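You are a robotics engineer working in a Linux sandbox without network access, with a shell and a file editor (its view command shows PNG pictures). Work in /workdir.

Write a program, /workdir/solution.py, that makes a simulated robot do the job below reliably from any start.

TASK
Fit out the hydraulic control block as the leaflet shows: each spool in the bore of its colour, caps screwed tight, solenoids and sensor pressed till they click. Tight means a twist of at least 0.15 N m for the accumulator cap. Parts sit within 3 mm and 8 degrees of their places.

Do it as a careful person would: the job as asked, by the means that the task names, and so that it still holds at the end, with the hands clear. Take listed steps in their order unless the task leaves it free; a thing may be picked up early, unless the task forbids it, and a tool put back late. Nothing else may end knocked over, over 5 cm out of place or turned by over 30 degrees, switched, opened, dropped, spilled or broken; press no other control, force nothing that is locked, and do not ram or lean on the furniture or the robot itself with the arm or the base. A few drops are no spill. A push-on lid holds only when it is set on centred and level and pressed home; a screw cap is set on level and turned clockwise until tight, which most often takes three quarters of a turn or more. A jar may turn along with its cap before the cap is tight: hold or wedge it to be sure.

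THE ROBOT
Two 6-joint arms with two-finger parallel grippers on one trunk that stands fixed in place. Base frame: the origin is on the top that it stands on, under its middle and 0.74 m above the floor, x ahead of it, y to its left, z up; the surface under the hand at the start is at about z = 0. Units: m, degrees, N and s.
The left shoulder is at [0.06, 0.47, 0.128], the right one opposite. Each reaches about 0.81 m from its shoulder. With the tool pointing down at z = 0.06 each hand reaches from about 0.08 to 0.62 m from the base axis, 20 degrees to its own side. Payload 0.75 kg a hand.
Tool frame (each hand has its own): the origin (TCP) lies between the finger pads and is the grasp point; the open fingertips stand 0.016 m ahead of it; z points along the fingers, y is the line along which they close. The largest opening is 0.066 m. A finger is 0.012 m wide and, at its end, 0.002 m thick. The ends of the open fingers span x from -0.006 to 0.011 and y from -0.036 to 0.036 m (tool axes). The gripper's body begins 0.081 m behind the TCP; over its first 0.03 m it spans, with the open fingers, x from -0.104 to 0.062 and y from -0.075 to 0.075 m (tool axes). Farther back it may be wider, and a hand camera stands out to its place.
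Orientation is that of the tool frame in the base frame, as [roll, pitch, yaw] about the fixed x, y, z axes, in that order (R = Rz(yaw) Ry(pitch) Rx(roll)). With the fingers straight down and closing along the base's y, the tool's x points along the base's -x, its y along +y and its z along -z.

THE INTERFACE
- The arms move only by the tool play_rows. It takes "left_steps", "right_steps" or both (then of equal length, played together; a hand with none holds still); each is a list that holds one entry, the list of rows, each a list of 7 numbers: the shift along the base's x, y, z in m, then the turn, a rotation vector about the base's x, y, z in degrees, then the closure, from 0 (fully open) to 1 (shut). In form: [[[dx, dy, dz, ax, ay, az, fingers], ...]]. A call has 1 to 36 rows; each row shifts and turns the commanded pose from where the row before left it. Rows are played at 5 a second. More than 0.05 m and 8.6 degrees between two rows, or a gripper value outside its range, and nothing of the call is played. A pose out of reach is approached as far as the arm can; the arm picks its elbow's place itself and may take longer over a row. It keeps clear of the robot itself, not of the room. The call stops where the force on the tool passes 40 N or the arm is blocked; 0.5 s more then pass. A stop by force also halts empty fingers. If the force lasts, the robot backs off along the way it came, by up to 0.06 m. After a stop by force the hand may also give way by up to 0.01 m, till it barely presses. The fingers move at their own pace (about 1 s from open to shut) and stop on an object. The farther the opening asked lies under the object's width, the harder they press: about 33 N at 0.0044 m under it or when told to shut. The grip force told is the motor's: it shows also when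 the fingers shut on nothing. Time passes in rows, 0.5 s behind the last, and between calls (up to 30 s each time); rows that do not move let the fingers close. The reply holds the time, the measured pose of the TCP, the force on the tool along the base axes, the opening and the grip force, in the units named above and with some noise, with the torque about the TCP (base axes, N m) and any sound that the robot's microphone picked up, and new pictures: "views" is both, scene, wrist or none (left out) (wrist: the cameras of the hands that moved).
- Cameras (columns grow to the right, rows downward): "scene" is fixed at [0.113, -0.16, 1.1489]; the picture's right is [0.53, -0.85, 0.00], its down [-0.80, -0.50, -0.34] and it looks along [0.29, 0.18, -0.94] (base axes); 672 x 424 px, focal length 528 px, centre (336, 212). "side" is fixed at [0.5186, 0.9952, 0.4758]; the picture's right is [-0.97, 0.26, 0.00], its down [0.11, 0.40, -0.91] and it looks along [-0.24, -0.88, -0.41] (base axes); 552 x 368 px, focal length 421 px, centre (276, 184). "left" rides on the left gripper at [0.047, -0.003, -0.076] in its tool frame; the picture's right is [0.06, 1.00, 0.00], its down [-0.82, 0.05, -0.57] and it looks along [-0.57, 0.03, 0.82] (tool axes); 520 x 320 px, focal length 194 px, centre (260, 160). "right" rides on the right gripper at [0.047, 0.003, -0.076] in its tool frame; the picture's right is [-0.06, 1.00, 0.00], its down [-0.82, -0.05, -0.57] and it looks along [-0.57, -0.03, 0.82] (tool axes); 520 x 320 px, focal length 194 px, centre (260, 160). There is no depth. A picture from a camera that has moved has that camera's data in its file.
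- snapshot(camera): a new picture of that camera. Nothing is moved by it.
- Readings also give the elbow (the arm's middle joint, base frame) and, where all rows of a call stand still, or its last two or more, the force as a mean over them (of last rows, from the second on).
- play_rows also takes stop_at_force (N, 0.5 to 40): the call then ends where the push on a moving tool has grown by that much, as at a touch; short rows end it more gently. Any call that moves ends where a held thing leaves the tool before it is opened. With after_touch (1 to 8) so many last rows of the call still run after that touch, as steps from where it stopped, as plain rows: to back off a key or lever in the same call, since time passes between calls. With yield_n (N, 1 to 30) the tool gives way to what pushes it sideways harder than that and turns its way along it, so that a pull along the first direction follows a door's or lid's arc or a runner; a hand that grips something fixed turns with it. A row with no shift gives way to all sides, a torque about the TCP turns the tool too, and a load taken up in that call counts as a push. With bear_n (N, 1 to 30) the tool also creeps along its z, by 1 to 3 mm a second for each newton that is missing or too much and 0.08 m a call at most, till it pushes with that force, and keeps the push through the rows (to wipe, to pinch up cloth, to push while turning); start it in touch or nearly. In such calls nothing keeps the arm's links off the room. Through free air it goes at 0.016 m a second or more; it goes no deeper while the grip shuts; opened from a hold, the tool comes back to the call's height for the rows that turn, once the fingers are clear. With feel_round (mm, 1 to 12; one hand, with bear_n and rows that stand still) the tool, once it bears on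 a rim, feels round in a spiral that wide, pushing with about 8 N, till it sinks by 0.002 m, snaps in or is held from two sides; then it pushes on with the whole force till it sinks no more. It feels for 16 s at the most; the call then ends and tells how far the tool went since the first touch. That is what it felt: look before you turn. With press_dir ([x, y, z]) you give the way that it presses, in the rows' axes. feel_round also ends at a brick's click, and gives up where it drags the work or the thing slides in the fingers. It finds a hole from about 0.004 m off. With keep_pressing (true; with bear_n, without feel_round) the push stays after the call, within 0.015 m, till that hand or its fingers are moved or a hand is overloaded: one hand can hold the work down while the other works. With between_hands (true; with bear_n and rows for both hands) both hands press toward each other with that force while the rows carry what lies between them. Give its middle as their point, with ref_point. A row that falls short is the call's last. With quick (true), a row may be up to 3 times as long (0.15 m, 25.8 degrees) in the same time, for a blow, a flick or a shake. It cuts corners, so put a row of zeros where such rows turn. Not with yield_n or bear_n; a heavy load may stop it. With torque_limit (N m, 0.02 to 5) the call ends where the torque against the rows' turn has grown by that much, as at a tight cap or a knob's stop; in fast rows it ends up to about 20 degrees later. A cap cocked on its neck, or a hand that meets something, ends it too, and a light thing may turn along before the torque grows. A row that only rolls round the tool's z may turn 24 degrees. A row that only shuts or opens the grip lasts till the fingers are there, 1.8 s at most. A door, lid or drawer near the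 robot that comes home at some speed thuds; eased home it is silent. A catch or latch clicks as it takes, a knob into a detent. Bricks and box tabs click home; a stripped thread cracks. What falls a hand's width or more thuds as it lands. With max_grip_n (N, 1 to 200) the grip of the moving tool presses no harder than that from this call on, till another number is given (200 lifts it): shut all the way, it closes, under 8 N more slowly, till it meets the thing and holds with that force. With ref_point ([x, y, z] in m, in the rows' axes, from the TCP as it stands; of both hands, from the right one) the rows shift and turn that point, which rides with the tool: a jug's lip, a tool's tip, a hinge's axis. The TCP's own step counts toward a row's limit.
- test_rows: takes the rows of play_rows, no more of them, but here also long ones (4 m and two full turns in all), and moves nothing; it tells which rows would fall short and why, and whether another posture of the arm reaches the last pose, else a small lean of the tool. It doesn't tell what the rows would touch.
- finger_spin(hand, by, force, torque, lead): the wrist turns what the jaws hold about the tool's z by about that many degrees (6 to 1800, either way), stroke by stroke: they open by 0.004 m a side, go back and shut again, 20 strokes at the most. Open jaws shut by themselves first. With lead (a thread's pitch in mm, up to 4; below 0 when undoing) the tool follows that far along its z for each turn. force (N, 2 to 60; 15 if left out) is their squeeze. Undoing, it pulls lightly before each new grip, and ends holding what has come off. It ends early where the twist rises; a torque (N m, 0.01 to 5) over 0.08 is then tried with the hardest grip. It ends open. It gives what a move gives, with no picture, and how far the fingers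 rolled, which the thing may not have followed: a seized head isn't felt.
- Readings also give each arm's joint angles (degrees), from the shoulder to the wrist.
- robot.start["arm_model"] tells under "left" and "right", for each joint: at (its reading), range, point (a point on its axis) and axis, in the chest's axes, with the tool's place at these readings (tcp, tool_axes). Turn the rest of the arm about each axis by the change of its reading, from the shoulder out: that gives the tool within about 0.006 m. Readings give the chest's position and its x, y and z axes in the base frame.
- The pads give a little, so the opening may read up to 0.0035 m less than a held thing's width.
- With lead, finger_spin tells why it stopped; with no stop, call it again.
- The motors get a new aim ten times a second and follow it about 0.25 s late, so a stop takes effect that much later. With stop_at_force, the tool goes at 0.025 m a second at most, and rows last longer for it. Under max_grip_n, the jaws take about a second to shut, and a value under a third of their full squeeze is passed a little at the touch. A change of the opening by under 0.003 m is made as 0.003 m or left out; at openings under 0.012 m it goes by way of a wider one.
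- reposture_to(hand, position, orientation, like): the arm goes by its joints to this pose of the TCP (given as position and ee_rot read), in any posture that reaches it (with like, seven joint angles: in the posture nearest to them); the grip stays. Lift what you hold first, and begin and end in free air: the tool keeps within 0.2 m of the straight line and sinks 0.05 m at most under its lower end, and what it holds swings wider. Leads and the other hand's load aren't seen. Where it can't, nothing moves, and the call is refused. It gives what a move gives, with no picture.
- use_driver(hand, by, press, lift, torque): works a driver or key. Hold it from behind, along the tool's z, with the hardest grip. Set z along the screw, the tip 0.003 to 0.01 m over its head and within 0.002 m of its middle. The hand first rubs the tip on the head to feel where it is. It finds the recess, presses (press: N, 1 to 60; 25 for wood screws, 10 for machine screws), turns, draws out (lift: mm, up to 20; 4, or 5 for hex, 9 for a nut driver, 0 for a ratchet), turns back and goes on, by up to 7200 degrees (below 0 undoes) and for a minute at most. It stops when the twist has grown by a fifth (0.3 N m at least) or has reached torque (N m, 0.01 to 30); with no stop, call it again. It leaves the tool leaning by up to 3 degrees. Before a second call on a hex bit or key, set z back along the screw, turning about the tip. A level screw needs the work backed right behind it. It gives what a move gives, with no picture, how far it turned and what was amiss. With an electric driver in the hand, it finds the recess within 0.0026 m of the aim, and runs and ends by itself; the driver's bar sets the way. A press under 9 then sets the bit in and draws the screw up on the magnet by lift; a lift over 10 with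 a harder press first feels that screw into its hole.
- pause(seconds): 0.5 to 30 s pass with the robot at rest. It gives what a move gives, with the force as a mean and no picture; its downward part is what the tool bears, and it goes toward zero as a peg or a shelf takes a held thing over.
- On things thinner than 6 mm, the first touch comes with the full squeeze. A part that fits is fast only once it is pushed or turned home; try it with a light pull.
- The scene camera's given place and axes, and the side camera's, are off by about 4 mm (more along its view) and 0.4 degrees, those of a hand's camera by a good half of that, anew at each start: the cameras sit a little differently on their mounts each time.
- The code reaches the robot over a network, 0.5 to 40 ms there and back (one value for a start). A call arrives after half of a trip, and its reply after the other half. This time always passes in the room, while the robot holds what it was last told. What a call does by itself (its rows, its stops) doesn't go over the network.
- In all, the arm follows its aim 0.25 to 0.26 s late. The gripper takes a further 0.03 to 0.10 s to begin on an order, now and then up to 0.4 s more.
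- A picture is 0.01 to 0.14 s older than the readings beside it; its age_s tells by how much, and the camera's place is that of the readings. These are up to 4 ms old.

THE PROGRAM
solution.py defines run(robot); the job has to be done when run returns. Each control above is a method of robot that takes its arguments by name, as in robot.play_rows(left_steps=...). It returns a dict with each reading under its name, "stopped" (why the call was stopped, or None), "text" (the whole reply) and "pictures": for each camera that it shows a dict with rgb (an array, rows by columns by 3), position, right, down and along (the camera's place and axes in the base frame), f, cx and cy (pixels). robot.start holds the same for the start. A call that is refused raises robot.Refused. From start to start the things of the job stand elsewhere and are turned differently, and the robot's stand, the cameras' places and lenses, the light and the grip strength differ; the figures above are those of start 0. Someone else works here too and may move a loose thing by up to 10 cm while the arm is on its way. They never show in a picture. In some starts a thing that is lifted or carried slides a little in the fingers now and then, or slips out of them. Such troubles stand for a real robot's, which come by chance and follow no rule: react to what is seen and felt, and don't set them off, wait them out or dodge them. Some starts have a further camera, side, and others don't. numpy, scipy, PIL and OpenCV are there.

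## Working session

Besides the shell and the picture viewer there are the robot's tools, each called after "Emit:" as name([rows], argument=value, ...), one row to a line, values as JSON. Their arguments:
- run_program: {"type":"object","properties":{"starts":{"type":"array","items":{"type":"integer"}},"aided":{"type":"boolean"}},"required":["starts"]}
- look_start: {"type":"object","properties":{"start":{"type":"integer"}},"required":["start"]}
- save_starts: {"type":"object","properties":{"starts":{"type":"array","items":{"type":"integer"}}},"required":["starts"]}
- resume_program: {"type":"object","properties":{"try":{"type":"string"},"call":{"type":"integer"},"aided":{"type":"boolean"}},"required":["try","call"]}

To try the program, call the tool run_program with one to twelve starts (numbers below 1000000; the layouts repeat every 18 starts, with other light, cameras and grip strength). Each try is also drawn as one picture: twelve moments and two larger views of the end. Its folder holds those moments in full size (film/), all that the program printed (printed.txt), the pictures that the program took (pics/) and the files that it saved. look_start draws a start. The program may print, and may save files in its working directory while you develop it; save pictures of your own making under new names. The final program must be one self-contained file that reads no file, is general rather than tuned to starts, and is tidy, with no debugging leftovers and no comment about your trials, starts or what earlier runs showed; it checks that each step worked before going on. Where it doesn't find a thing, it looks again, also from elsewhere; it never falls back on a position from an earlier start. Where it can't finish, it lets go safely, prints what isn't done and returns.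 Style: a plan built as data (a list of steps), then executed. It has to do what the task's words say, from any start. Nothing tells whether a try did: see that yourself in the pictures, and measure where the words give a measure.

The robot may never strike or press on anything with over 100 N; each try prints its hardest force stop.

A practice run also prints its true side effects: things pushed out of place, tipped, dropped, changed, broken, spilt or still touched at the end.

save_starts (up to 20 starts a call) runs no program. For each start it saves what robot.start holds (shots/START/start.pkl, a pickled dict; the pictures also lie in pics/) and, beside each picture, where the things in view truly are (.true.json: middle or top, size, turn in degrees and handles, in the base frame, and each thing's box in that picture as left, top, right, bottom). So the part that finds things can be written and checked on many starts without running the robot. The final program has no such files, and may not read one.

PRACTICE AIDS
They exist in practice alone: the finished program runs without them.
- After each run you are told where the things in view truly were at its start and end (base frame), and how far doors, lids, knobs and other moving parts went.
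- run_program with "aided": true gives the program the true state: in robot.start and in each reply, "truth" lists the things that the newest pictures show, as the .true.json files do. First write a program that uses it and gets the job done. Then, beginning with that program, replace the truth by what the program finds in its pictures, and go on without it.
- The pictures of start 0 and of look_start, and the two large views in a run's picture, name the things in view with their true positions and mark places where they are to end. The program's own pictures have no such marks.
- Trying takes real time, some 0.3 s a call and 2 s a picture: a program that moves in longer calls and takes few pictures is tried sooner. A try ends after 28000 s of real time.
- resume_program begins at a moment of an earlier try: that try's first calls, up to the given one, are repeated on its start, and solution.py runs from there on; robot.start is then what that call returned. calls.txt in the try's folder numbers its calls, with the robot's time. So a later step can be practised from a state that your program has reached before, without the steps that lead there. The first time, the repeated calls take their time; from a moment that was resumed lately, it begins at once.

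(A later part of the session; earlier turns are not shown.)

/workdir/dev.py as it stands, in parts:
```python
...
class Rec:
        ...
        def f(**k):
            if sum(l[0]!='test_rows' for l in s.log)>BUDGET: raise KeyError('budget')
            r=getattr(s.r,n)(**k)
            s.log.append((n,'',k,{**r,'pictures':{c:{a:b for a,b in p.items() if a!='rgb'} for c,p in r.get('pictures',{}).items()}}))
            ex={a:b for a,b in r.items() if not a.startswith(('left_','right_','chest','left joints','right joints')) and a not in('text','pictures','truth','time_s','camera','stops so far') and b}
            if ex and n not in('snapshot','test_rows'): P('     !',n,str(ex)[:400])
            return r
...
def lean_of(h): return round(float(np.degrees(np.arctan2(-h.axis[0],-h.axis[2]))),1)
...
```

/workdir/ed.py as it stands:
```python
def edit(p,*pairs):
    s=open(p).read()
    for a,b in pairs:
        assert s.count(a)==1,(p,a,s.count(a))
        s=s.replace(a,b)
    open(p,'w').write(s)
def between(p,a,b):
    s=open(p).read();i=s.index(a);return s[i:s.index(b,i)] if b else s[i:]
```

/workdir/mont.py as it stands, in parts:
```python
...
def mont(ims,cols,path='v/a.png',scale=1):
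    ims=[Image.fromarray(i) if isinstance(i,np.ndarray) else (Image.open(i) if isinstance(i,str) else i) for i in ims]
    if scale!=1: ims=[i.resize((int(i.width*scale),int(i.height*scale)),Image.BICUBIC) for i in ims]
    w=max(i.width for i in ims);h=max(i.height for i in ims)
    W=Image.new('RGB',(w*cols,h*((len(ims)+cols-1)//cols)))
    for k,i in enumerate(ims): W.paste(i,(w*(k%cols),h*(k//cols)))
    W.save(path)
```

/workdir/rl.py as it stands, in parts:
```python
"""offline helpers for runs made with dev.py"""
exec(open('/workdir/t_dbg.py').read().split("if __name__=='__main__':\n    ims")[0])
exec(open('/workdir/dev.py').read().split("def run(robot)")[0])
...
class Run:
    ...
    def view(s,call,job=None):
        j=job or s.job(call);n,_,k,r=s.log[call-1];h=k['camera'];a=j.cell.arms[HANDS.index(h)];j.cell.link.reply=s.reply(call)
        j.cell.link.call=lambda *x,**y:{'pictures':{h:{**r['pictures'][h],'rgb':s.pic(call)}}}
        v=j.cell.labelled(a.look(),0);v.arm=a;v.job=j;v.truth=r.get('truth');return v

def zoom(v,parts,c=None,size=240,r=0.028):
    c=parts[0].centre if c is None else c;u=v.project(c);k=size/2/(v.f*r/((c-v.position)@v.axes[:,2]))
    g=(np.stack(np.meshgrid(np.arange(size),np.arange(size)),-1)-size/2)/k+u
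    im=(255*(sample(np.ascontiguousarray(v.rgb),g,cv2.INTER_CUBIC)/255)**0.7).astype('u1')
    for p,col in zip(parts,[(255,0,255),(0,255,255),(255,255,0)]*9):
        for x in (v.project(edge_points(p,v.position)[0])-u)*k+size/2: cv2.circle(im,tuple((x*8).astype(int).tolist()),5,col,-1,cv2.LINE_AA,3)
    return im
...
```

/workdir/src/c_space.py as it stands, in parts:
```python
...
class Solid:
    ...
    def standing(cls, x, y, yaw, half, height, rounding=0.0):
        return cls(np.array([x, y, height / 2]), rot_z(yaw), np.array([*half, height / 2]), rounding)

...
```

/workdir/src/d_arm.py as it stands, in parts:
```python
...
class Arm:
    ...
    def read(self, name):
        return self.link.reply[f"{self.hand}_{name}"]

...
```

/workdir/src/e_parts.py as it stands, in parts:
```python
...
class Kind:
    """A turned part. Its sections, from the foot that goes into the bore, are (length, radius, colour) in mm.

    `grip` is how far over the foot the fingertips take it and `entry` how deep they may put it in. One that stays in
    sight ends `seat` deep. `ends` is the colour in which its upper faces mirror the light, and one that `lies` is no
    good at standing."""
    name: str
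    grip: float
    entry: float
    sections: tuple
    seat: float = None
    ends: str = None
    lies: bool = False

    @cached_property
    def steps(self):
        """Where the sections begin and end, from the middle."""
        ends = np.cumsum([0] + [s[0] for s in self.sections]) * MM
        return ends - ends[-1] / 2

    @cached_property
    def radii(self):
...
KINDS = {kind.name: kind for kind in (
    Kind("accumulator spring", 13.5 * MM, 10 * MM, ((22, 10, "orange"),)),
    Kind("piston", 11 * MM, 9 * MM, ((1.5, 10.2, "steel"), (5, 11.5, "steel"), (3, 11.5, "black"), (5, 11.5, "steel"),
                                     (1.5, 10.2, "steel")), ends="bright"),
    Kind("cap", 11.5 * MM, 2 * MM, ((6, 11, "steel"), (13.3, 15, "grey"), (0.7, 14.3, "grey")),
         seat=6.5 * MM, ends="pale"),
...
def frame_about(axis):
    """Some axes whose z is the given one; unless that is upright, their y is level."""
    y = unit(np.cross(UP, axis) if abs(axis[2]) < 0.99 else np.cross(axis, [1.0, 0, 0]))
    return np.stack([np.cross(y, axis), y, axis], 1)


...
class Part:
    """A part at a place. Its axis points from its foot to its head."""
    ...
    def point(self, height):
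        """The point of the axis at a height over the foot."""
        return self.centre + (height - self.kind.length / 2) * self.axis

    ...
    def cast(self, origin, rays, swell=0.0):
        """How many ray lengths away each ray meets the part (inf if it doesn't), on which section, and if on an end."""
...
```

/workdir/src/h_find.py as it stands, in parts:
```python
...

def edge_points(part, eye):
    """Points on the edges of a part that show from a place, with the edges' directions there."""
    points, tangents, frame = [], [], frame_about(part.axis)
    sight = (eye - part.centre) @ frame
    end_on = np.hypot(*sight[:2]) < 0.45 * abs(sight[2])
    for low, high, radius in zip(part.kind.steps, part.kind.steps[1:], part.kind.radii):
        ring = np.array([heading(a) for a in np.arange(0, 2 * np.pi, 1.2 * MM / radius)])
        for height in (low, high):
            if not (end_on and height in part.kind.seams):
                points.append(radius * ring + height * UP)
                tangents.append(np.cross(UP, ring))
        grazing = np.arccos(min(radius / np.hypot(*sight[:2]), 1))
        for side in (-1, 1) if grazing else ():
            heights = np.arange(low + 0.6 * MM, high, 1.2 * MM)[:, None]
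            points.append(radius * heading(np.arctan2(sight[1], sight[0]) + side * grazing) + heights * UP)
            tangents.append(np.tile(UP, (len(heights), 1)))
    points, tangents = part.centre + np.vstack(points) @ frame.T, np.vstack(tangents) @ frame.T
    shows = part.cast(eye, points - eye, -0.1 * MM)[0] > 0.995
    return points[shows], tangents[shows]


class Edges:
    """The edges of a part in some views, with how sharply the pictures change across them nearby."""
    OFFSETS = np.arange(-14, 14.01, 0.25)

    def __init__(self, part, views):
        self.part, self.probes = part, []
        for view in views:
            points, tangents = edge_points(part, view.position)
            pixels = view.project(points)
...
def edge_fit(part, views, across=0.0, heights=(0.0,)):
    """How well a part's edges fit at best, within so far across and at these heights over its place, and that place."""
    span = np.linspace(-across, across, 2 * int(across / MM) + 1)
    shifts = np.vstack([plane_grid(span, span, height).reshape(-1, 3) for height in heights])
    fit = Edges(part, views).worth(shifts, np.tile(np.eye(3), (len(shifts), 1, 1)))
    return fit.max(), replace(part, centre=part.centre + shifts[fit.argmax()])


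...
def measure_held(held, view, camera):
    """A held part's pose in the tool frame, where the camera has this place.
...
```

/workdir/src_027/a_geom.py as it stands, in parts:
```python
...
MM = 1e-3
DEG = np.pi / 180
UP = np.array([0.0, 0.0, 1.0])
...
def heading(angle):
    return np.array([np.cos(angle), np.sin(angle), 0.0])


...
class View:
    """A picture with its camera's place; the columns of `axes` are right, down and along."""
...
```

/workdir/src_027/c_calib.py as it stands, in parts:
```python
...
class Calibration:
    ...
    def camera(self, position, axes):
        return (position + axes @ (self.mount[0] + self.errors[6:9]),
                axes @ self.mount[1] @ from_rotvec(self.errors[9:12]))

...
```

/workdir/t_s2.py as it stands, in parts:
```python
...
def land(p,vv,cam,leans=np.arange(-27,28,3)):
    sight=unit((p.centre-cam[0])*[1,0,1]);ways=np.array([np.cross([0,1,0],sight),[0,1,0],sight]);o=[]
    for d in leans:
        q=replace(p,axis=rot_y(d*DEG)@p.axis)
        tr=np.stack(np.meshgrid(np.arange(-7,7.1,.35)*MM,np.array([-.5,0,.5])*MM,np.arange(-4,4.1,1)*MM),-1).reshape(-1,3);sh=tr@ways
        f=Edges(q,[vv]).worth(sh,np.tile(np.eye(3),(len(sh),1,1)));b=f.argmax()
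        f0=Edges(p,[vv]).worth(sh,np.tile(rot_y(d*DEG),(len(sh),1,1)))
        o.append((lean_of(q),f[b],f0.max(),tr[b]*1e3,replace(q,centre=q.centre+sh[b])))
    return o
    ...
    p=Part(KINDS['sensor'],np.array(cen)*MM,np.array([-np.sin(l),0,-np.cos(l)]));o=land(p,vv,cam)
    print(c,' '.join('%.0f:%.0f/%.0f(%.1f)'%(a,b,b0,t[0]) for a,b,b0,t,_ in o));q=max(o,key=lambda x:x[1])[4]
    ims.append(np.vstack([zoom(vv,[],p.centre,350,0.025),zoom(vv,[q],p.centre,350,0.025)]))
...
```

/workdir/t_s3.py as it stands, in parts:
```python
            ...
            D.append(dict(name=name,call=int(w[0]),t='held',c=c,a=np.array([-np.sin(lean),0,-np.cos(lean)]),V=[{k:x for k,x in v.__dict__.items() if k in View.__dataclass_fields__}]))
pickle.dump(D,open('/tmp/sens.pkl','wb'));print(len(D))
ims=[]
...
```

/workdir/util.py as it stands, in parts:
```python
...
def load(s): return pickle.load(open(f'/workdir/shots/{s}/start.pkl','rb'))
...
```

View /workdir/v/a.png

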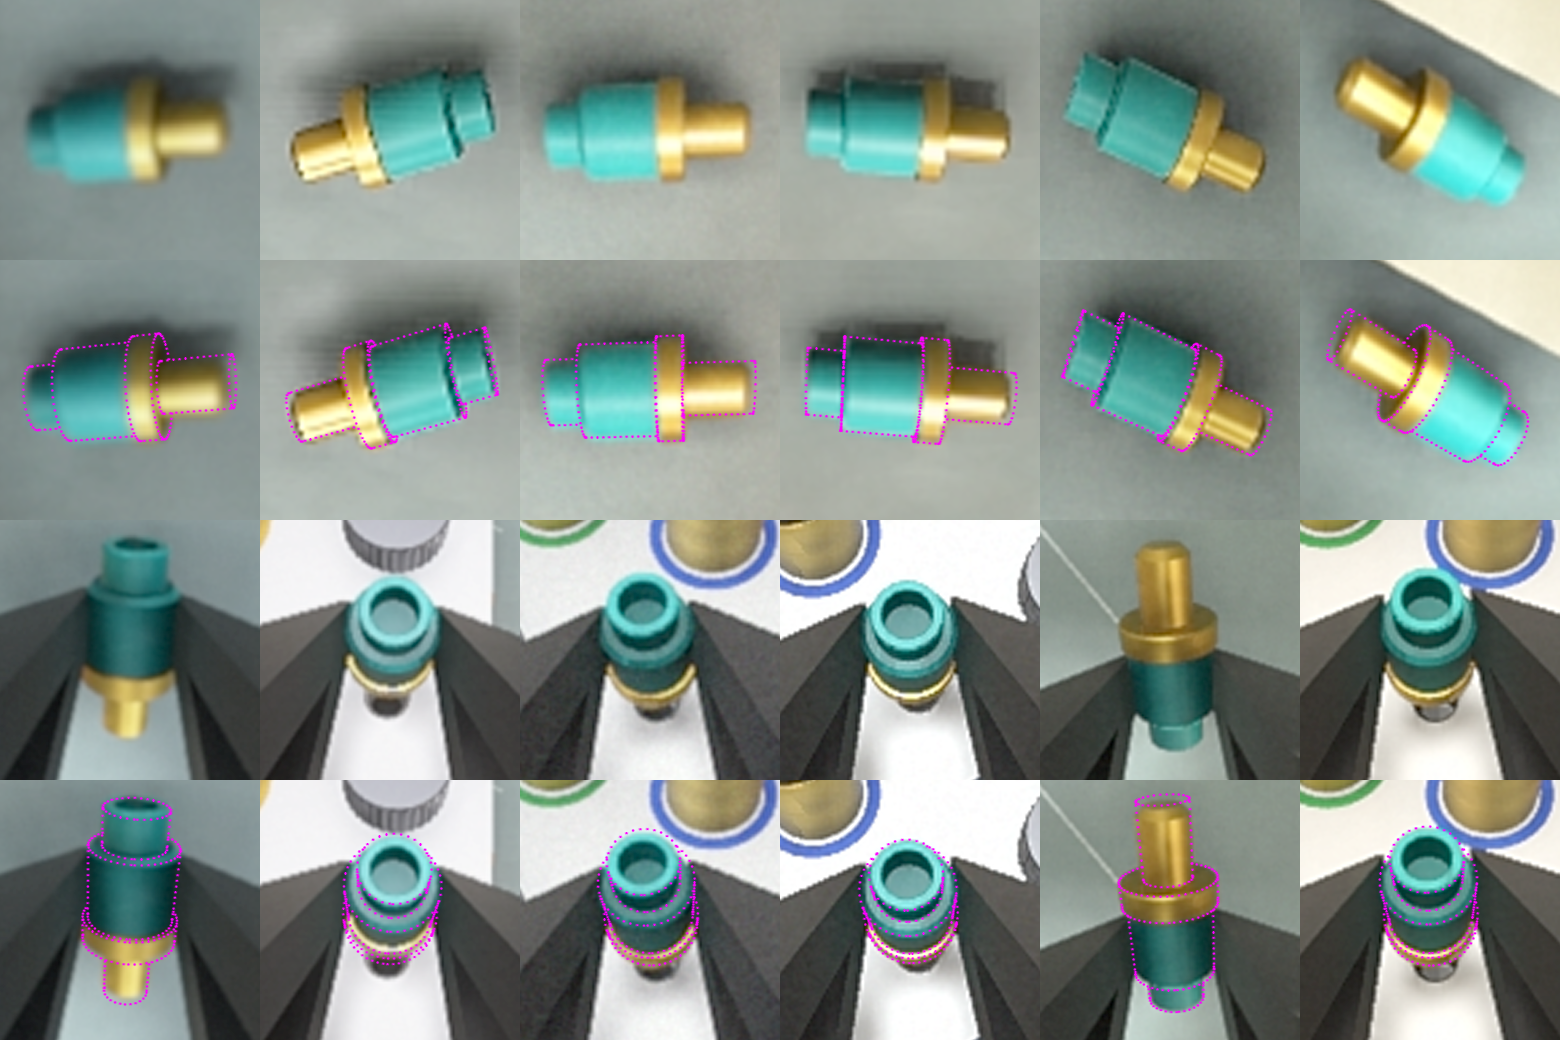

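```bash
cd /workdir; python3 - <<'E'
from ed import *
edit('src/e_parts.py',
('''    sight ends `seat` deep. `ends` is the colour in which its upper faces mirror the light, and one that `lies` is no
    good at standing."""''','''    sight ends `seat` deep. `ends` is the colour in which its upper faces mirror the light, `hollow` the radius of a
    hole in its head, and one that `lies` is no good at standing."""'''),
('''    ends: str = None
''','''    ends: str = None
    hollow: float = None
'''))
old=between('src/h_find.py','def edge_points(','class Edges')
new='''def edge_points(part, eye):
    """Points on the edges of a part that show from a place, with the edges' directions there."""
    kind, points, tangents, frame = part.kind, [], [], frame_about(part.axis)
    sight = (eye - part.centre) @ frame
    end_on = np.hypot(*sight[:2]) < 0.45 * abs(sight[2])
    rings = [(kind.steps[-1], kind.hollow)] if kind.hollow else []
    for low, high, radius in zip(kind.steps, kind.steps[1:], kind.radii):
        rings += [(height, radius) for height in (low, high) if not (end_on and height in kind.seams)]
        grazing = np.arccos(min(radius / np.hypot(*sight[:2]), 1))
        for side in (-1, 1) if grazing else ():
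            heights = np.arange(low + 0.6 * MM, high, 1.2 * MM)[:, None]
            points.append(radius * heading(np.arctan2(sight[1], sight[0]) + side * grazing) + heights * UP)
            tangents.append(np.tile(UP, (len(heights), 1)))
    for height, radius in rings:
        ring = np.array([heading(a) for a in np.arange(0, 2 * np.pi, 1.2 * MM / radius)])
        points.append(radius * ring + height * UP)
        tangents.append(np.cross(UP, ring))
    points, tangents = part.centre + np.vstack(points) @ frame.T, np.vstack(tangents) @ frame.T
    shows = part.cast(eye, points - eye, -0.1 * MM)[0] > 0.995
    return points[shows], tangents[shows]


'''
edit('src/h_find.py',(old,new))
E
cat > t_s4.py <<'E'
exec(open('rl.py').read())
D=[d for d in pickle.load(open('/tmp/sens.pkl','rb')) if d['t']=='held' and abs(lean_of(Part(None,d['c'],d['a']))+45)<20]
K=KINDS['sensor']
def mk(h,rb,ch,rc,rt,lt,rf=9.5):
    sec=((14,4.75,'gold'),(5,rf,'gold'),(22-lt-ch,rb,'teal'))+(((ch,rc,'teal'),) if ch else ())+((lt,rt,'teal'),)
    return replace(K,sections=sec,hollow=h*MM if h else None)
def ev(k,show=False):
    R=[]
    for d in D:
        v=View(**d['V'][0]);p=Part(k,d['c'],d['a']);q=measure_held(p,v,(v.position,v.axes));R.append((lean_of(q)-lean_of(p),*((q.point(0)-p.point(0))*1e3),edge_fit(q,[v])[0]))
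        if show and (abs(R[-1][0])>2.5 or 'start89' in d['name']): print('   ',d['name'],d['call'],lean_of(p),np.array(R[-1]))
    R=np.array(R);return 'fit %.1f med %s mad %s n>3deg %d'%(R[:,4].mean(),np.median(R[:,:4],0),np.median(abs(R[:,:4]-np.median(R[:,:4],0)),0),(abs(R[:,0])>3).sum())
if __name__=='__main__':
  for a in sys.argv[1:]:
    print(a,ev(mk(*eval(a)),a.endswith(',')),flush=True)
E
time ./par.sh t_s4.py "0,8.5,0,0,6,7, 4,8.5,0,0,6,7, 4.3,8.5,0,0,6,7 3.7,8.5,0,0,6,7" "4,8.5,1,7.5,6,7, 4,8.5,.7,7.7,6,7 4,8.3,1,7.5,5.8,7 4,8.5,1,7.5,6,6"
```

```text
    030_start89 1075 -45.5 [-0.3   0.52  0.27  0.46 28.37]
    030_start89 1341 -38.5 [ 0.    0.35  0.27  0.85 34.85]
0,8.5,0,0,6,7, fit 36.5 med [-0.15 -0.13  0.    0.34] mad [0.45 0.39 0.16 0.16] n>3deg 0
    030_start89 1075 -45.5 [-0.3   0.67  0.12  0.31 30.18]
    030_start89 1341 -38.5 [-0.9  -0.18 -0.12  0.28 34.43]
4,8.5,0,0,6,7, fit 39.0 med [ 0.   -0.15 -0.12  0.29] mad [0.3  0.19 0.12 0.21] n>3deg 0
4.3,8.5,0,0,6,7 fit 38.0 med [-0.3  -0.3   0.    0.47] mad [0.3  0.29 0.16 0.13] n>3deg 0
3.7,8.5,0,0,6,7 fit 37.3 med [ 0.   -0.08  0.    0.25] mad [0.3  0.28 0.16 0.22] n>3deg 0
    030_start89 1075 -45.5 [-0.3   0.67  0.    0.31 29.55]
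    030_start89 1341 -38.5 [-0.6   0.12  0.    0.23 37.57]
4,8.5,1,7.5,6,7, fit 39.9 med [-0.3  -0.2   0.    0.22] mad [0.3  0.23 0.14 0.2 ] n>3deg 0
4,8.5,.7,7.7,6,7 fit 39.1 med [-0.15 -0.11 -0.09  0.32] mad [0.45 0.21 0.09 0.18] n>3deg 0
4,8.3,1,7.5,5.8,7 fit 41.6 med [ 0.   -0.   -0.12 -0.09] mad [0.3  0.26 0.12 0.29] n>3deg 1
4,8.5,1,7.5,6,6 fit 39.8 med [ 0.   -0.14  0.    0.02] mad [0.3  0.2  0.16 0.14] n>3deg 0
real	1m36.978s
user	2m21.976s
sys	0m35.337s
```

```bash
cd /workdir; cat > t_s5.py <<'E'
exec(open('t_s4.py').read().split("if __name__")[0])
exec(open('t_s2.py').read().split("if __name__")[0].split('\n',1)[1])
k=mk(4,8.3,1,7.5,5.8,6.5)
r=Run('030_start89');ims=[]
for c,cen,lean in ((1075,(-2.8,0,17.2),-45.5),(1085,(-2.8,0,17.2),-45.5),(1126,(-2.8,0,17.2),-45.5),(1341,(-2.96,0,18.95),-38.5)):
    v=r.view(c);cam=v.arm.calibration.camera(np.zeros(3),np.eye(3));vv=replace(v,position=cam[0],axes=cam[1]);l=lean*DEG
    p=Part(k,np.array(cen)*MM,np.array([-np.sin(l),0,-np.cos(l)]));o=land(p,vv,cam,np.arange(-22,9,2))
    print(c,' '.join('%.0f:%.0f/%.0f(%.1f)'%(a,b,b0,t[0]) for a,b,b0,t,_ in o));q=max(o,key=lambda x:x[1])[4]
    ims.append(np.vstack([zoom(vv,[],p.centre,350,0.02),zoom(vv,[q],p.centre,350,0.02)]))
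mont(ims,4)
E
sed -i 's/for d in leans:/for d in leans:/' t_s2.py; python3 t_s5.py
```

```text
1075 -68:26/27(-6.3) -66:26/26(-6.0) -64:26/27(-4.9) -62:27/27(0.7) -60:27/28(-4.2) -58:28/29(-3.5) -56:27/29(-1.8) -54:30/30(-2.1) -52:29/29(-1.4) -50:29/29(-0.4) -48:29/29(0.3) -46:30/30(0.7) -44:29/30(1.4) -42:29/30(2.1) -40:28/30(1.4) -38:29/29(2.1)
1085 -68:25/27(-6.0) -66:25/27(-5.3) -64:26/28(-4.9) -62:27/28(-4.6) -60:26/29(-3.9) -58:26/29(-3.5) -56:26/28(-2.8) -54:27/28(-2.5) -52:27/27(-1.8) -50:27/27(-1.4) -48:27/27(-0.7) -46:27/27(1.4) -44:27/27(2.1) -42:25/28(2.8) -40:27/28(4.2) -38:29/27(4.5)
1126 -68:24/28(-4.6) -66:25/28(-3.5) -64:25/28(-3.2) -62:26/28(-2.5) -60:26/28(-2.1) -58:27/28(-1.8) -56:27/28(-1.1) -54:27/28(-0.7) -52:28/29(-0.0) -50:29/29(0.3) -48:29/29(1.0) -46:29/29(1.7) -44:29/29(2.1) -42:28/28(2.8) -40:29/28(3.5) -38:30/29(3.8)
1341 -60:30/31(6.6) -58:31/32(7.0) -56:30/32(-6.3) -54:29/32(-5.6) -52:30/33(-5.3) -50:31/33(0.3) -48:32/32(-2.1) -46:33/32(-1.8) -44:35/33(-1.1) -42:36/35(-0.7) -40:39/39(-0.0) -38:38/38(0.3) -36:36/36(1.7) -34:38/38(1.7) -32:41/39(2.1) -30:39/36(2.4)
```

View /workdir/v/a.png

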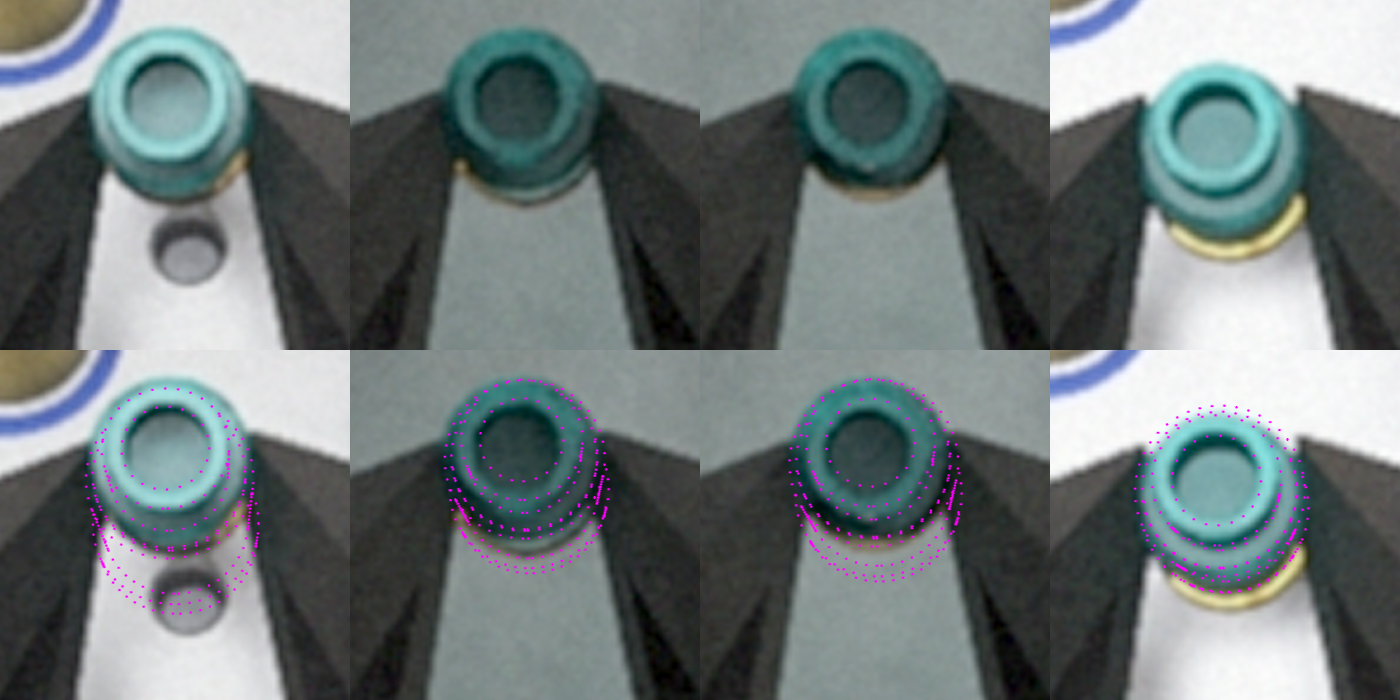

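```bash
cd /workdir; ls; wc -l src/*.py; grep -n "hollow" src/*.py
```

```text
base0.py
base_find2.txt
build.py
cal0.py
cams003.pkl
dev.py
dev_base.py
e10.py
e11.py
e12.py
e13.py
e6.py
e8.py
e9.py
e_tmp.py
ed.py
exp_base.py
final_r5.py
fit1.py
fit2.py
fit3.py
hull.npy
kin.py
lib.py
lint.py
mech.py
mont.py
o1.txt
o2.txt
par.sh
pics
rect.py
rl.py
rl2.py
runs
sfm.py
shots
so.sh
solution.py
src
src_026
src_027
start0
t1.py
t2.py
t_a.py
t_b.py
t_base.py
t_bel.py
t_block.py
t_c.py
t_cal.py
t_clear.py
t_close.py
t_col.py
t_dbg.py
t_ent.py
t_f1.py
t_f2.py
t_f3.py
t_f4.py
t_find.py
t_find2.py
t_fr.py
t_fric.py
t_furn.py
t_held.py
t_held2.py
t_held3.py
t_held4.py
t_held5.py
t_held6.py
t_lag.py
t_lag2.py
t_lean.py
t_lean2.py
t_lean3.py
t_lean4.py
t_lean5.py
t_ly.py
t_ly2.py
t_ly3.py
t_map.py
t_mc.py
t_model.py
t_pis.py
t_pis2.py
t_pis3.py
t_pis4.py
t_plan.py
t_plan0.py
t_plan2.py
t_prep.py
t_recal.py
t_riv.py
t_roll.py
t_s1.py
t_s2.py
t_s3.py
t_s4.py
t_s5.py
t_sec.py
t_sec2.py
t_set.py
t_shape.py
t_smoke.py
t_str.py
t_str2.py
t_str3.py
t_str4.py
t_tab.py
t_top.py
t_w.py
t_w2.py
t_way.py
util.py
v
x1.py
x2.py
x3.py
x4.py
   144 src/a_geom.py
   122 src/b_block.py
   126 src/c_calib.py
   106 src/c_space.py
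   269 src/d_arm.py
   156 src/e_parts.py
    67 src/f_colour.py
    82 src/g_bench.py
   372 src/h_find.py
   210 src/i_plan.py
   235 src/j_cell.py
   457 src/k_job.py
  2346 total
src/e_parts.py:10:    sight ends `seat` deep. `ends` is the colour in which its upper faces mirror the light, `hollow` the radius of a
src/e_parts.py:18:    hollow: float = None
src/h_find.py:260:    rings = [(kind.steps[-1], kind.hollow)] if kind.hollow else []
```

```bash
cd /workdir; cat src/k_job.py
```

```text
# ---------------------------------------------------------------- the job

ACCUMULATORS = ("left accumulator", "right accumulator")
# The leaflet's steps: what is done, with which part, at which bore.
PLAN = [
    *(("put in", "accumulator spring", bore) for bore in ACCUMULATORS),
    *(("put in", "piston", bore) for bore in ACCUMULATORS),
    *((action, "cap", bore) for bore in ACCUMULATORS for action in ("put in", "screw tight")),
    *(("put in", "valve spring", bore) for bore in COLOURS),
    *(("put in", f"{bore} spool", bore) for bore in COLOURS),
    *((action, "solenoid", bore) for bore in COLOURS for action in ("put in", "press home")),
    *((action, "strainer", "strainer") for action in ("put in", "push down")),
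    *((action, "sensor", "sensor") for action in ("put in", "press home"))]
CHAMFER = 1.5 * MM
# How far round a place a close and a wide look reach.
CLOSE, WIDE = 0.035, 0.13
# Where a bore is felt for, along the fingers and across them. The load is measured anew for each return to the middle.
SEARCH = np.array([(0, 0), (0, 0), (-1.5, 0), (1.5, 0), (0, 1.5), (0, -1.5),
                   (0, 0), (-2, 1.2), (2, -1.2), (-2, -1.2), (2, 1.2), (-4, 0), (4, 0)]) * MM
# The twist that a tight cap has to bear: the 0.15 N m asked for, the wrist's own friction and a reserve.
TIGHT = 0.21
# The most twist that a cap shows while it runs free.
RUNNING = 0.14
STROKE = 265 * DEG
MOST_MISHAPS = 8


class Job:
    """Carries out the steps of a plan.

    For the step in hand, `tried` holds the stances that a part was taken in, `released` whether it was let go in its
    bore, and `lost` where it was last known to be if it has gone astray."""

    def __init__(self, robot, plan):
        self.cell, self.steps = Cell(robot, self.sought), list(plan)
        self.tried, self.lost, self.released = [], None, False
        self.actions = {"put in": self.put_in, "screw tight": self.screw_tight, "press home": self.press_home,
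                        "push down": self.push_down}

    def needed(self, kind):
        return sum(step[:2] == ("put in", kind.name) for step in self.steps)

    def sought(self):
        return [kind for kind in KINDS.values() if self.needed(kind)]

    def candidates(self, kind):
        """The likeliest loose parts of a kind, no more than the plan still needs."""
        parts = [part for part in self.cell.loose if part.kind == kind and self.cell.believes(part)]
        return sorted(parts, key=self.cell.loose.get, reverse=True)[:self.needed(kind)]

    def planner(self, kind, bore, least=ROOM):
        return Planner(self.cell.arms, kind, self.cell.mouth(bore), self.cell.solids, self.tried, least)

    def choose(self, kind, bore):
        """The way to go on with a part of this kind, or with one in its way, that has just been seen from close by."""
        seen, searches = [], 0
        for _ in range(12):
            planner, parts = self.planner(kind, bore), self.candidates(kind)
            unseen = [part for part in parts if part not in seen]
            move = (planner.plan([part for part in parts if ground_under(part.centre)])
                    or planner.plan([part for part in parts if part in seen]) or planner.plan(unseen))
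            if move is None and unseen:
                seen += self.find_again(self.cell.nearest_arm(unseen[0].centre), unseen[0])
                continue
            move = move or self.clearing(parts, bore) or self.planner(kind, bore, BRUSHING).plan(parts)
            P('  plan', move and (move.take.arm.hand, move.part.kind.name, (move.part.centre * 1e3).round(), lean_of(move.take.held), round(move.cost, 1), move.rest and move.rest.centre))  # dev
            if move is None:
                searches += 1
                if searches > 2:
                    break
                self.search(kind, searches * 10 * DEG)
                seen = []
            elif move.part in seen:
                return move
            else:
                seen += self.find_again(move.take.arm, move.part)
        raise Trouble(f"no {kind.name} was found that a hand can take")

    def clearing(self, parts, bore):
        """The move that takes away the nearest thing that can be moved from beside one of these parts, or None."""
        others = [other for kind in KINDS.values() for other in self.candidates(kind)]
        pairs = [(np.linalg.norm(part.centre - other.centre), other)
                 for part, other in product(parts, others) if other is not part]
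        for distance, other in sorted(pairs, key=lambda pair: pair[0]):
            planner = self.planner(other.kind, bore)
            move = distance < 0.07 and planner.by_rest(other, planner.options(other))
            if move:
                return move
        return None

    def search(self, kind, swing):
        """Surveys the bench anew, and then looks closely at the things that can't be what they seem."""
        cell = self.cell
        cell.survey(swing)
        if not self.candidates(kind):
            self.search_top(kind)
        known = [part for other in KINDS.values() for part in self.candidates(other)]
        for part in sorted(set(cell.loose) - set(known), key=cell.loose.get, reverse=True)[:8]:
            if not self.candidates(kind):
                cell.inspect(cell.nearest_arm(part.centre), part.centre, CLOSE, 2, kind)

    def search_top(self, kind):
        middle = on_block(self.cell.block, UP * BLOCK_TOP)
        self.cell.inspect(self.cell.nearest_arm(middle), middle, 0.11, 4, kind)

    def look_for(self, lost):
        """Searches the block, the bench round the place where a part was lost and then all the bench, till it shows."""
        cell, kind, spot = self.cell, lost.kind, lost.centre * [1, 1, 0]
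        searches = (lambda: block_solids(cell.block)[0].distance(spot) < 0.06 and self.search_top(kind),
                    lambda: cell.inspect(cell.nearest_arm(spot), spot + UP * 0.01, WIDE, 5, kind),
                    lambda: cell.survey(0))
        for search in searches:
            if len(self.candidates(kind)) < self.needed(kind):
                search()

    def find_again(self, arm, part):
        """The parts that show where one was. If none of its kind does, all round there is searched."""
        cell = self.cell
        seen = cell.inspect(arm, part.centre, CLOSE, 2, part.kind)
        cell.loose.pop(part, None)
        if any(other.kind == part.kind and cell.believes(other) for other in seen):
            return seen
        return [other for other in cell.inspect(arm, part.centre, WIDE, 5, part.kind) if part.meets(other)]

    def pick(self, part, take):
        """Takes a loose part. Tells whether it was where it had been seen and is now in the hand."""
        cell, arm = self.cell, take.arm
        self.tried.append(take)
        arm.grip(take.gap)
        cell.travel(arm, take.posture(APPROACH))
        view = cell.labelled(arm.look(), ground_under(part.centre))
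        if not still_there(part, view):
            P('  NOT THERE')  # dev
            return False
        exact = polish(part, cell.close_ups + [view], cell.ledges)
        goal = take.position + (exact.centre - part.centre) * [1, 1, 0.5], take.axes
        arm.glide(take.over(APPROACH), goal)
        P('  grip: polish', (exact.centre - part.centre) * 1e3, 'miss', (arm.pose[0] - goal[0]) * 1e3)  # dev
        miss = (arm.pose[0] - goal[0]) * UP
        if 1.5 * MM < abs(miss[2]) < 6 * MM:
            arm.glide(arm.pose, (goal[0] - miss * 0.6, goal[1]))
            P('   miss', (arm.pose[0] - goal[0]) * 1e3)  # dev
        held = exact.seen_from(*arm.pose)
        if arm.pose[0][2] - goal[0][2] < 3 * MM:
            arm.grip(0)
        if arm.holds(take.held):
            del cell.loose[part]
            axis = take.held.axis if take.held.endwise else held.axis * np.sign(held.axis @ take.held.axis) * [1, 0, 1]
            arm.load = Part(part.kind, held.centre * [1, 0, 1], unit(axis))
        else:
            P('  NO HOLD', arm.gap)  # dev
            arm.grip(take.gap)
        arm.glide(goal, take.over(APPROACH))
        return arm.load is not None

    def seen_load(self, arm):
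        """The load as the hand camera shows it."""
        if not arm.holds(arm.load):
            raise Trouble(f"the {arm.load.kind.name} has left the hand")
        if arm.load.endwise:
            return arm.load
        seen = measure_held(arm.load, arm.look(), arm.calibration.camera(np.zeros(3), np.eye(3)))
        P('  held', arm.load.centre * 1e3, lean_of(arm.load), '->', seen.centre * 1e3, lean_of(seen), truth_in_hand(arm, seen))  # dev
        return seen

    def line_up(self, arm, find_stance, doubted=False):
        """Carries the load over the place that `find_stance` has for it. Returns the stance there, or None.

        A load that may have slid in the fingers is first measured over the plain bench, where its edges show best."""
        if doubted:
            P('  doubted')  # dev
            self.cell.park(arm)
            arm.load = self.seen_load(arm)
        stance = find_stance(arm.load)
        if stance is not None:
            self.cell.travel(arm, stance.posture(APPROACH))
            slide = np.linalg.norm(self.seen_load(arm).rims() - arm.load.rims(), axis=1).max()
            if slide > 2.5 * MM and not doubted:
                return self.line_up(arm, find_stance, True)
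        return stance

    def set_down(self, arm, planned=None):
        """Lays the load on the bench, at the given place if that can be done."""
        cell, kind = self.cell, arm.load.kind
        axes = [UP] * (not kind.lies) + [heading(a) for a in np.arange(0, 360, 30) * DEG]
        spots = resting_places(kind, cell.arms, cell.solids(), arm.pose[0] * [1, 1, 0])[:12]
        rests = [Part.resting(kind, *spot[:2], axis) for axis in axes for spot in spots]
        for rest in filter(None, [planned, *rests]):
            stance = self.line_up(arm, lambda held: best_stance(arm, held, rest, cell.solids()))
            if stance is not None:
                arm.glide(stance.over(APPROACH), stance.over(-MM))
                arm.grip(stance.gap)
                arm.load, cell.loose[rest] = None, 1.0
                arm.glide(stance.over(-MM), stance.over(APPROACH))
                return
        raise Trouble(f"there is no place to lay the {kind.name} down")

    def fetch(self, kind, bore):
        """Takes a part, by way of a resting place where it must. Returns the arm that has it."""
        for _ in range(8):
            move = self.choose(kind, bore)
            if self.pick(move.part, move.take):
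                if move.rest is None:
                    return move.take.arm
                self.set_down(move.take.arm, move.rest)
        raise Trouble(f"no {kind.name} could be taken")

    def enter(self, stance, mouth, offset):
        """Lowers the foot of the load into a bore, aiming so far beside its middle. Tells whether it went in."""
        arm, foot, depth = stance.arm, stance.held.point(0), entry_depth(stance.held)
        q = arm.calibration.joints(stance.position + offset + UP * (depth - CHAMFER), stance.axes)
        arm.follow([arm.swung(q, foot, mouth[2] + 12 * MM)[0]])
        arm.centre(foot, mouth + offset - UP * CHAMFER)
        for goal in (5 * MM, depth) if depth > 7.5 * MM else (depth,):
            for push in (0, 2 * MM, 4 * MM):
                arm.swing(foot, mouth[2] - goal - push)
                P('   down %.1f' % (goal * 1e3), (arm.place(foot) - mouth) * 1e3)  # dev
                if arm.place(foot)[2] < mouth[2] - goal + 1.8 * MM:
                    break
            else:
                return depth < 2 * CHAMFER
        return True

    def let_go(self, stance):
        """Opens the hand on an entered part. One that should sink is felt for, and stays held if it has stuck."""
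        arm, kind = stance.arm, stance.held.kind
        arm.grip(stance.gap)
        if kind.seat is None:
            arm.grip(0)
            if arm.holds(stance.held):
                raise Trouble(f"the {kind.name} has stuck in the mouth of its bore")
            P('  after', arm.gap) if arm.gap > 0.001 else 0  # dev
            arm.grip(stance.gap)
        arm.load, self.released = None, True

    def put_in(self, kind, bore):
        """Takes a part and feels for its bore. A squat one gets few tries, as they turn it over in the fingers."""
        cell, mouth = self.cell, self.cell.mouth(bore)
        arm = self.fetch(kind, bore)
        for number, (forth, aside) in enumerate(SEARCH if kind.length > 2 * kind.radius else SEARCH[:2]):
            doubted = number > 0 and not (forth or aside)
            stance = self.line_up(arm, lambda held: entry_stance(arm, held, mouth, cell.solids()), doubted)
            if stance is None:
                break
            across = unit(stance.axes[:, 1] * [1, 1, 0])
            cell.link.heard = ""
            P('  enter', forth * 1e3, aside * 1e3)  # dev
            if self.enter(stance, mouth, forth * np.cross(across, UP) + aside * across):
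                self.let_go(stance)
            arm.glide(arm.pose, stance.over(APPROACH))
            if arm.load is None:
                cell.fit(kind, bore)
                clear = clear_round(mouth, cell.labelled(arm.look(), BLOCK_TOP))
                P('  truth', clear, truth_near(arm, mouth))  # dev
                if clear or self.in_bore(kind, bore):
                    return
                break
        raise Trouble(f"the {kind.name} didn't go into its bore")

    def borne_out(self, part):
        """Whether a part on the block shows again from more sides, as a shadow there doesn't."""
        cell = self.cell
        again = cell.inspect(cell.nearest_arm(part.centre), part.centre, 1.5 * CLOSE, 4, part.kind)
        if any(map(part.meets, again)):
            return True
        for other in (part, *again):
            cell.loose.pop(other, None)
        return False

    def in_bore(self, kind, bore, missed=False):
        """Looks from several sides for a part that should be in its bore, and tells whether it is.

        One that lies astray counts as loose. One that doesn't show is lost if the fingers have missed it, too."""
        cell, mouth = self.cell, self.cell.mouth(bore)
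        cell.fitted.pop(bore, None)
        found = cell.inspect(cell.nearest_arm(mouth), mouth + UP * 0.01, CLOSE, 2, kind)
        if found and not kind.seat and not self.borne_out(found[0]):
            found = []
        inside, self.released = not found and not missed, False
        for part in found if kind.seat else ():
            offset = part.point(0) - mouth
            if part.axis[2] > np.cos(9 * DEG) and np.hypot(*offset[:2]) < 2.5 * MM and offset[2] < -MM:
                del cell.loose[part]
                inside = True
        if inside:
            cell.fit(kind, bore)
        else:
            self.lost = Part.entered(kind, mouth, 0)
        return inside

    def reach_fitted(self, bore, holds, makeshifts=()):
        """The best stance that has the part in a bore in one of these holds, or else in one of the makeshifts."""
        cell, part = self.cell, self.cell.fitted[bore]
        for ways in (holds, makeshifts):
            stance = cheapest(best_stance(arm, held, part, cell.solids(part)) for arm in cell.arms for held in ways)
            if stance is not None:
                return stance
        raise Trouble(f"no hand gets at the {part.kind.name}")

    def twists(self, arm):
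        """The twists that a held cap shows while the wrist turns on in small steps, till it has twice borne enough."""
        start, twists = arm.joints, []
        while len(twists) < 8 and np.sum(np.array(twists) > TIGHT) < 2:
            arm.follow([arm.rolled(start, (len(twists) + 1) * 3 * DEG - STROKE / 2)])
            twists.append(arm.twist)
        P('    twist', np.array(twists))  # dev
        return np.array(twists)

    def screw_tight(self, kind, bore):
        """Turns a cap in long strokes of the wrist till it resists, and tries with a new grip whether it is tight."""
        square = Part(kind, (PAD[2] + kind.seat + 5 * MM - kind.length / 2) * UP, -UP)
        stance = self.reach_fitted(bore, [square], [replace(square, axis=-UP @ rot_y(3 * DEG))])
        arm, resists = stance.arm, False
        low, raised, high = (arm.rolled(stance.posture(height), -STROKE / 2) for height in (0, 6 * MM, APPROACH))
        arm.grip(stance.gap)
        self.cell.travel(arm, high)
        for _ in range(12):
            arm.glide(arm.pose, arm.calibration.tool(low))
            arm.grip(0)
            P('  stroke', (arm.pose[0] - stance.position) * 1e3, arm.gap)  # dev
            if not arm.holds(stance.held):
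                raise Missing("the cap isn't where the fingers shut")
            if resists:
                twists = self.twists(arm)
                if np.sum(twists > TIGHT) >= 2:
                    arm.grip(stance.gap)
                    arm.glide(arm.pose, (stance.over(APPROACH)[0], arm.pose[1]))
                    P('  truth', truth_near(arm, self.cell.mouth(bore)))  # dev
                    return
                resists = twists.max() > RUNNING
            else:
                stroke = arm.leading(ramp(arm.joints, arm.rolled(arm.joints, STROKE / 2), 7.9 * DEG))[:-2]
                resists = not arm.play(arm.rows(stroke), torque_limit=0.17) or arm.twist > TIGHT
                P('    rolled to %.0f' % (arm.joints[5] * arm.kinematics.signs[5] / DEG), (arm.pose[0] - stance.position) * 1e3, arm.gap, arm.twist)  # dev
            arm.grip(stance.gap)
            arm.follow(ramp(arm.joints, raised, 7.5 * DEG))
        raise Trouble("the cap doesn't get tight")

    def press(self, kind, bore, forces, done):
        """Presses ever harder on a part with the shut fingertips, till `done` says so of its height over its seat."""
        top = self.cell.fitted[bore].point(kind.length)
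        stance = self.reach_fitted(bore, [in_hand(replace(kind, grip=kind.length), lean) for lean in LEANS[:7]])
        arm, tip = stance.arm, PAD - [np.clip(30 * stance.axes[2, 0], -4.5, 4.5) * MM, 0, 0]
        self.cell.travel(arm, arm.swung(stance.posture(0), tip, top[2] + APPROACH)[0])
        arm.grip(0)
        arm.swing(tip, top[2] + 15 * MM)
        arm.centre(tip, top)
        touch = arm.swung(arm.joints, tip, top[2])[0]
        for force in forces:
            arm.press(touch, tip, force)
            height = arm.place(tip)[2] - top[2]
            P('  press', force, arm.hand, lean_of(stance.held), (arm.place(tip) - top) * 1e3, arm.read('ft_force'))  # dev
            if done(height) or height < -5 * MM:
                break
        arm.glide(arm.pose, stance.over(APPROACH))
        if not done(height) and height < -5 * MM:
            raise Missing(f"the {kind.name} isn't under the fingertips")
        if not done(height):
            raise Trouble(f"the {kind.name} didn't go home")

    def press_home(self, kind, bore):
        self.press(kind, bore, (10, 15, 20, 26, 33), lambda height: "snap" in self.cell.link.heard)

    def push_down(self, kind, bore):
        self.press(kind, bore, (8, 12, 16), lambda height: abs(height) < 2.5 * MM)

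    def free_hands(self):
        """Lifts the hands clear and lays down what they hold."""
        for arm in sorted(self.cell.arms, key=lambda arm: arm.load is None):
            if arm.load and not arm.holds(arm.load):
                self.lost, arm.load = arm.load.moved(*arm.pose), None
                P('  lost at', self.lost.centre * 1e3)  # dev
            if arm.load is None and arm.closure == 1:
                arm.grip(min(arm.gap + 10 * MM, OPENING))
            if arm.command is None or arm.pose[0][2] < 0.14:
                arm.back_off(UP * APPROACH)
            if arm.load:
                self.set_down(arm)

    def recover(self, trouble):
        """After a mishap: frees the hands, sees whether the step's part is in its bore, and looks for what is lost."""
        self.free_hands()
        action, name, bore = self.steps[0]
        if action == "put in":
            if self.released and self.in_bore(KINDS[name], bore):
                del self.steps[0]
        elif not self.in_bore(KINDS[name], bore, isinstance(trouble, Missing)):
            self.steps.insert(0, ("put in", name, bore))
        if self.lost:
            self.look_for(self.lost)
            self.lost = None

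    def work(self):
        """Carries out the steps in their order, each until it has worked."""
        mishaps, fewest = 0, len(self.steps)
        while self.steps:
            try:
                checkpoint(self)  # dev
                (action, name, bore), self.released = self.steps[0], False
                self.actions[action](KINDS[name], bore)
                del self.steps[0]
            except Trouble as trouble:
                mishaps = self.overcome(trouble, mishaps)
            if len(self.steps) < fewest:
                mishaps, fewest, self.tried = 0, len(self.steps), []

    def overcome(self, trouble, mishaps):
        """Recovers from a trouble, and from any that the recovery meets. Returns the count of the step's mishaps."""
        while mishaps < MOST_MISHAPS:
            P('TROUBLE', trouble)  # dev
            print(f"Trying again, because {trouble}.")
            mishaps += 1
            try:
                self.recover(trouble)
                return mishaps
            except Trouble as further:
                trouble = further
        raise trouble

    def persist(self, task):
        """Does a task, and begins it anew with free hands after a trouble."""
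        for _ in range(2):
            try:
                return task()
            except Trouble as trouble:
                print(f"Trying again, because {trouble}.")
                self.free_hands()
        return task()

    def park(self):
        for arm in self.cell.arms:
            self.cell.park(arm)

    def start(self):
        self.persist(self.cell.prepare)
        self.work()

    def finish(self):
        """Lays down whatever an unfinished step has left in a hand, and takes the hands clear."""
        if self.steps:
            self.persist(self.free_hands)
        self.persist(self.park)


def run(robot):
    job = Job(robot, PLAN)
    for stage in (job.start, job.finish):
        try:
            stage()
        except Exception as trouble:
            print(f"Stopped, because {trouble}.")
    for action, name, bore in job.steps:
        print(f"Not done: {action}, {name}, {bore} bore.")
    if not job.steps:
        print("The block is fitted out.")
```

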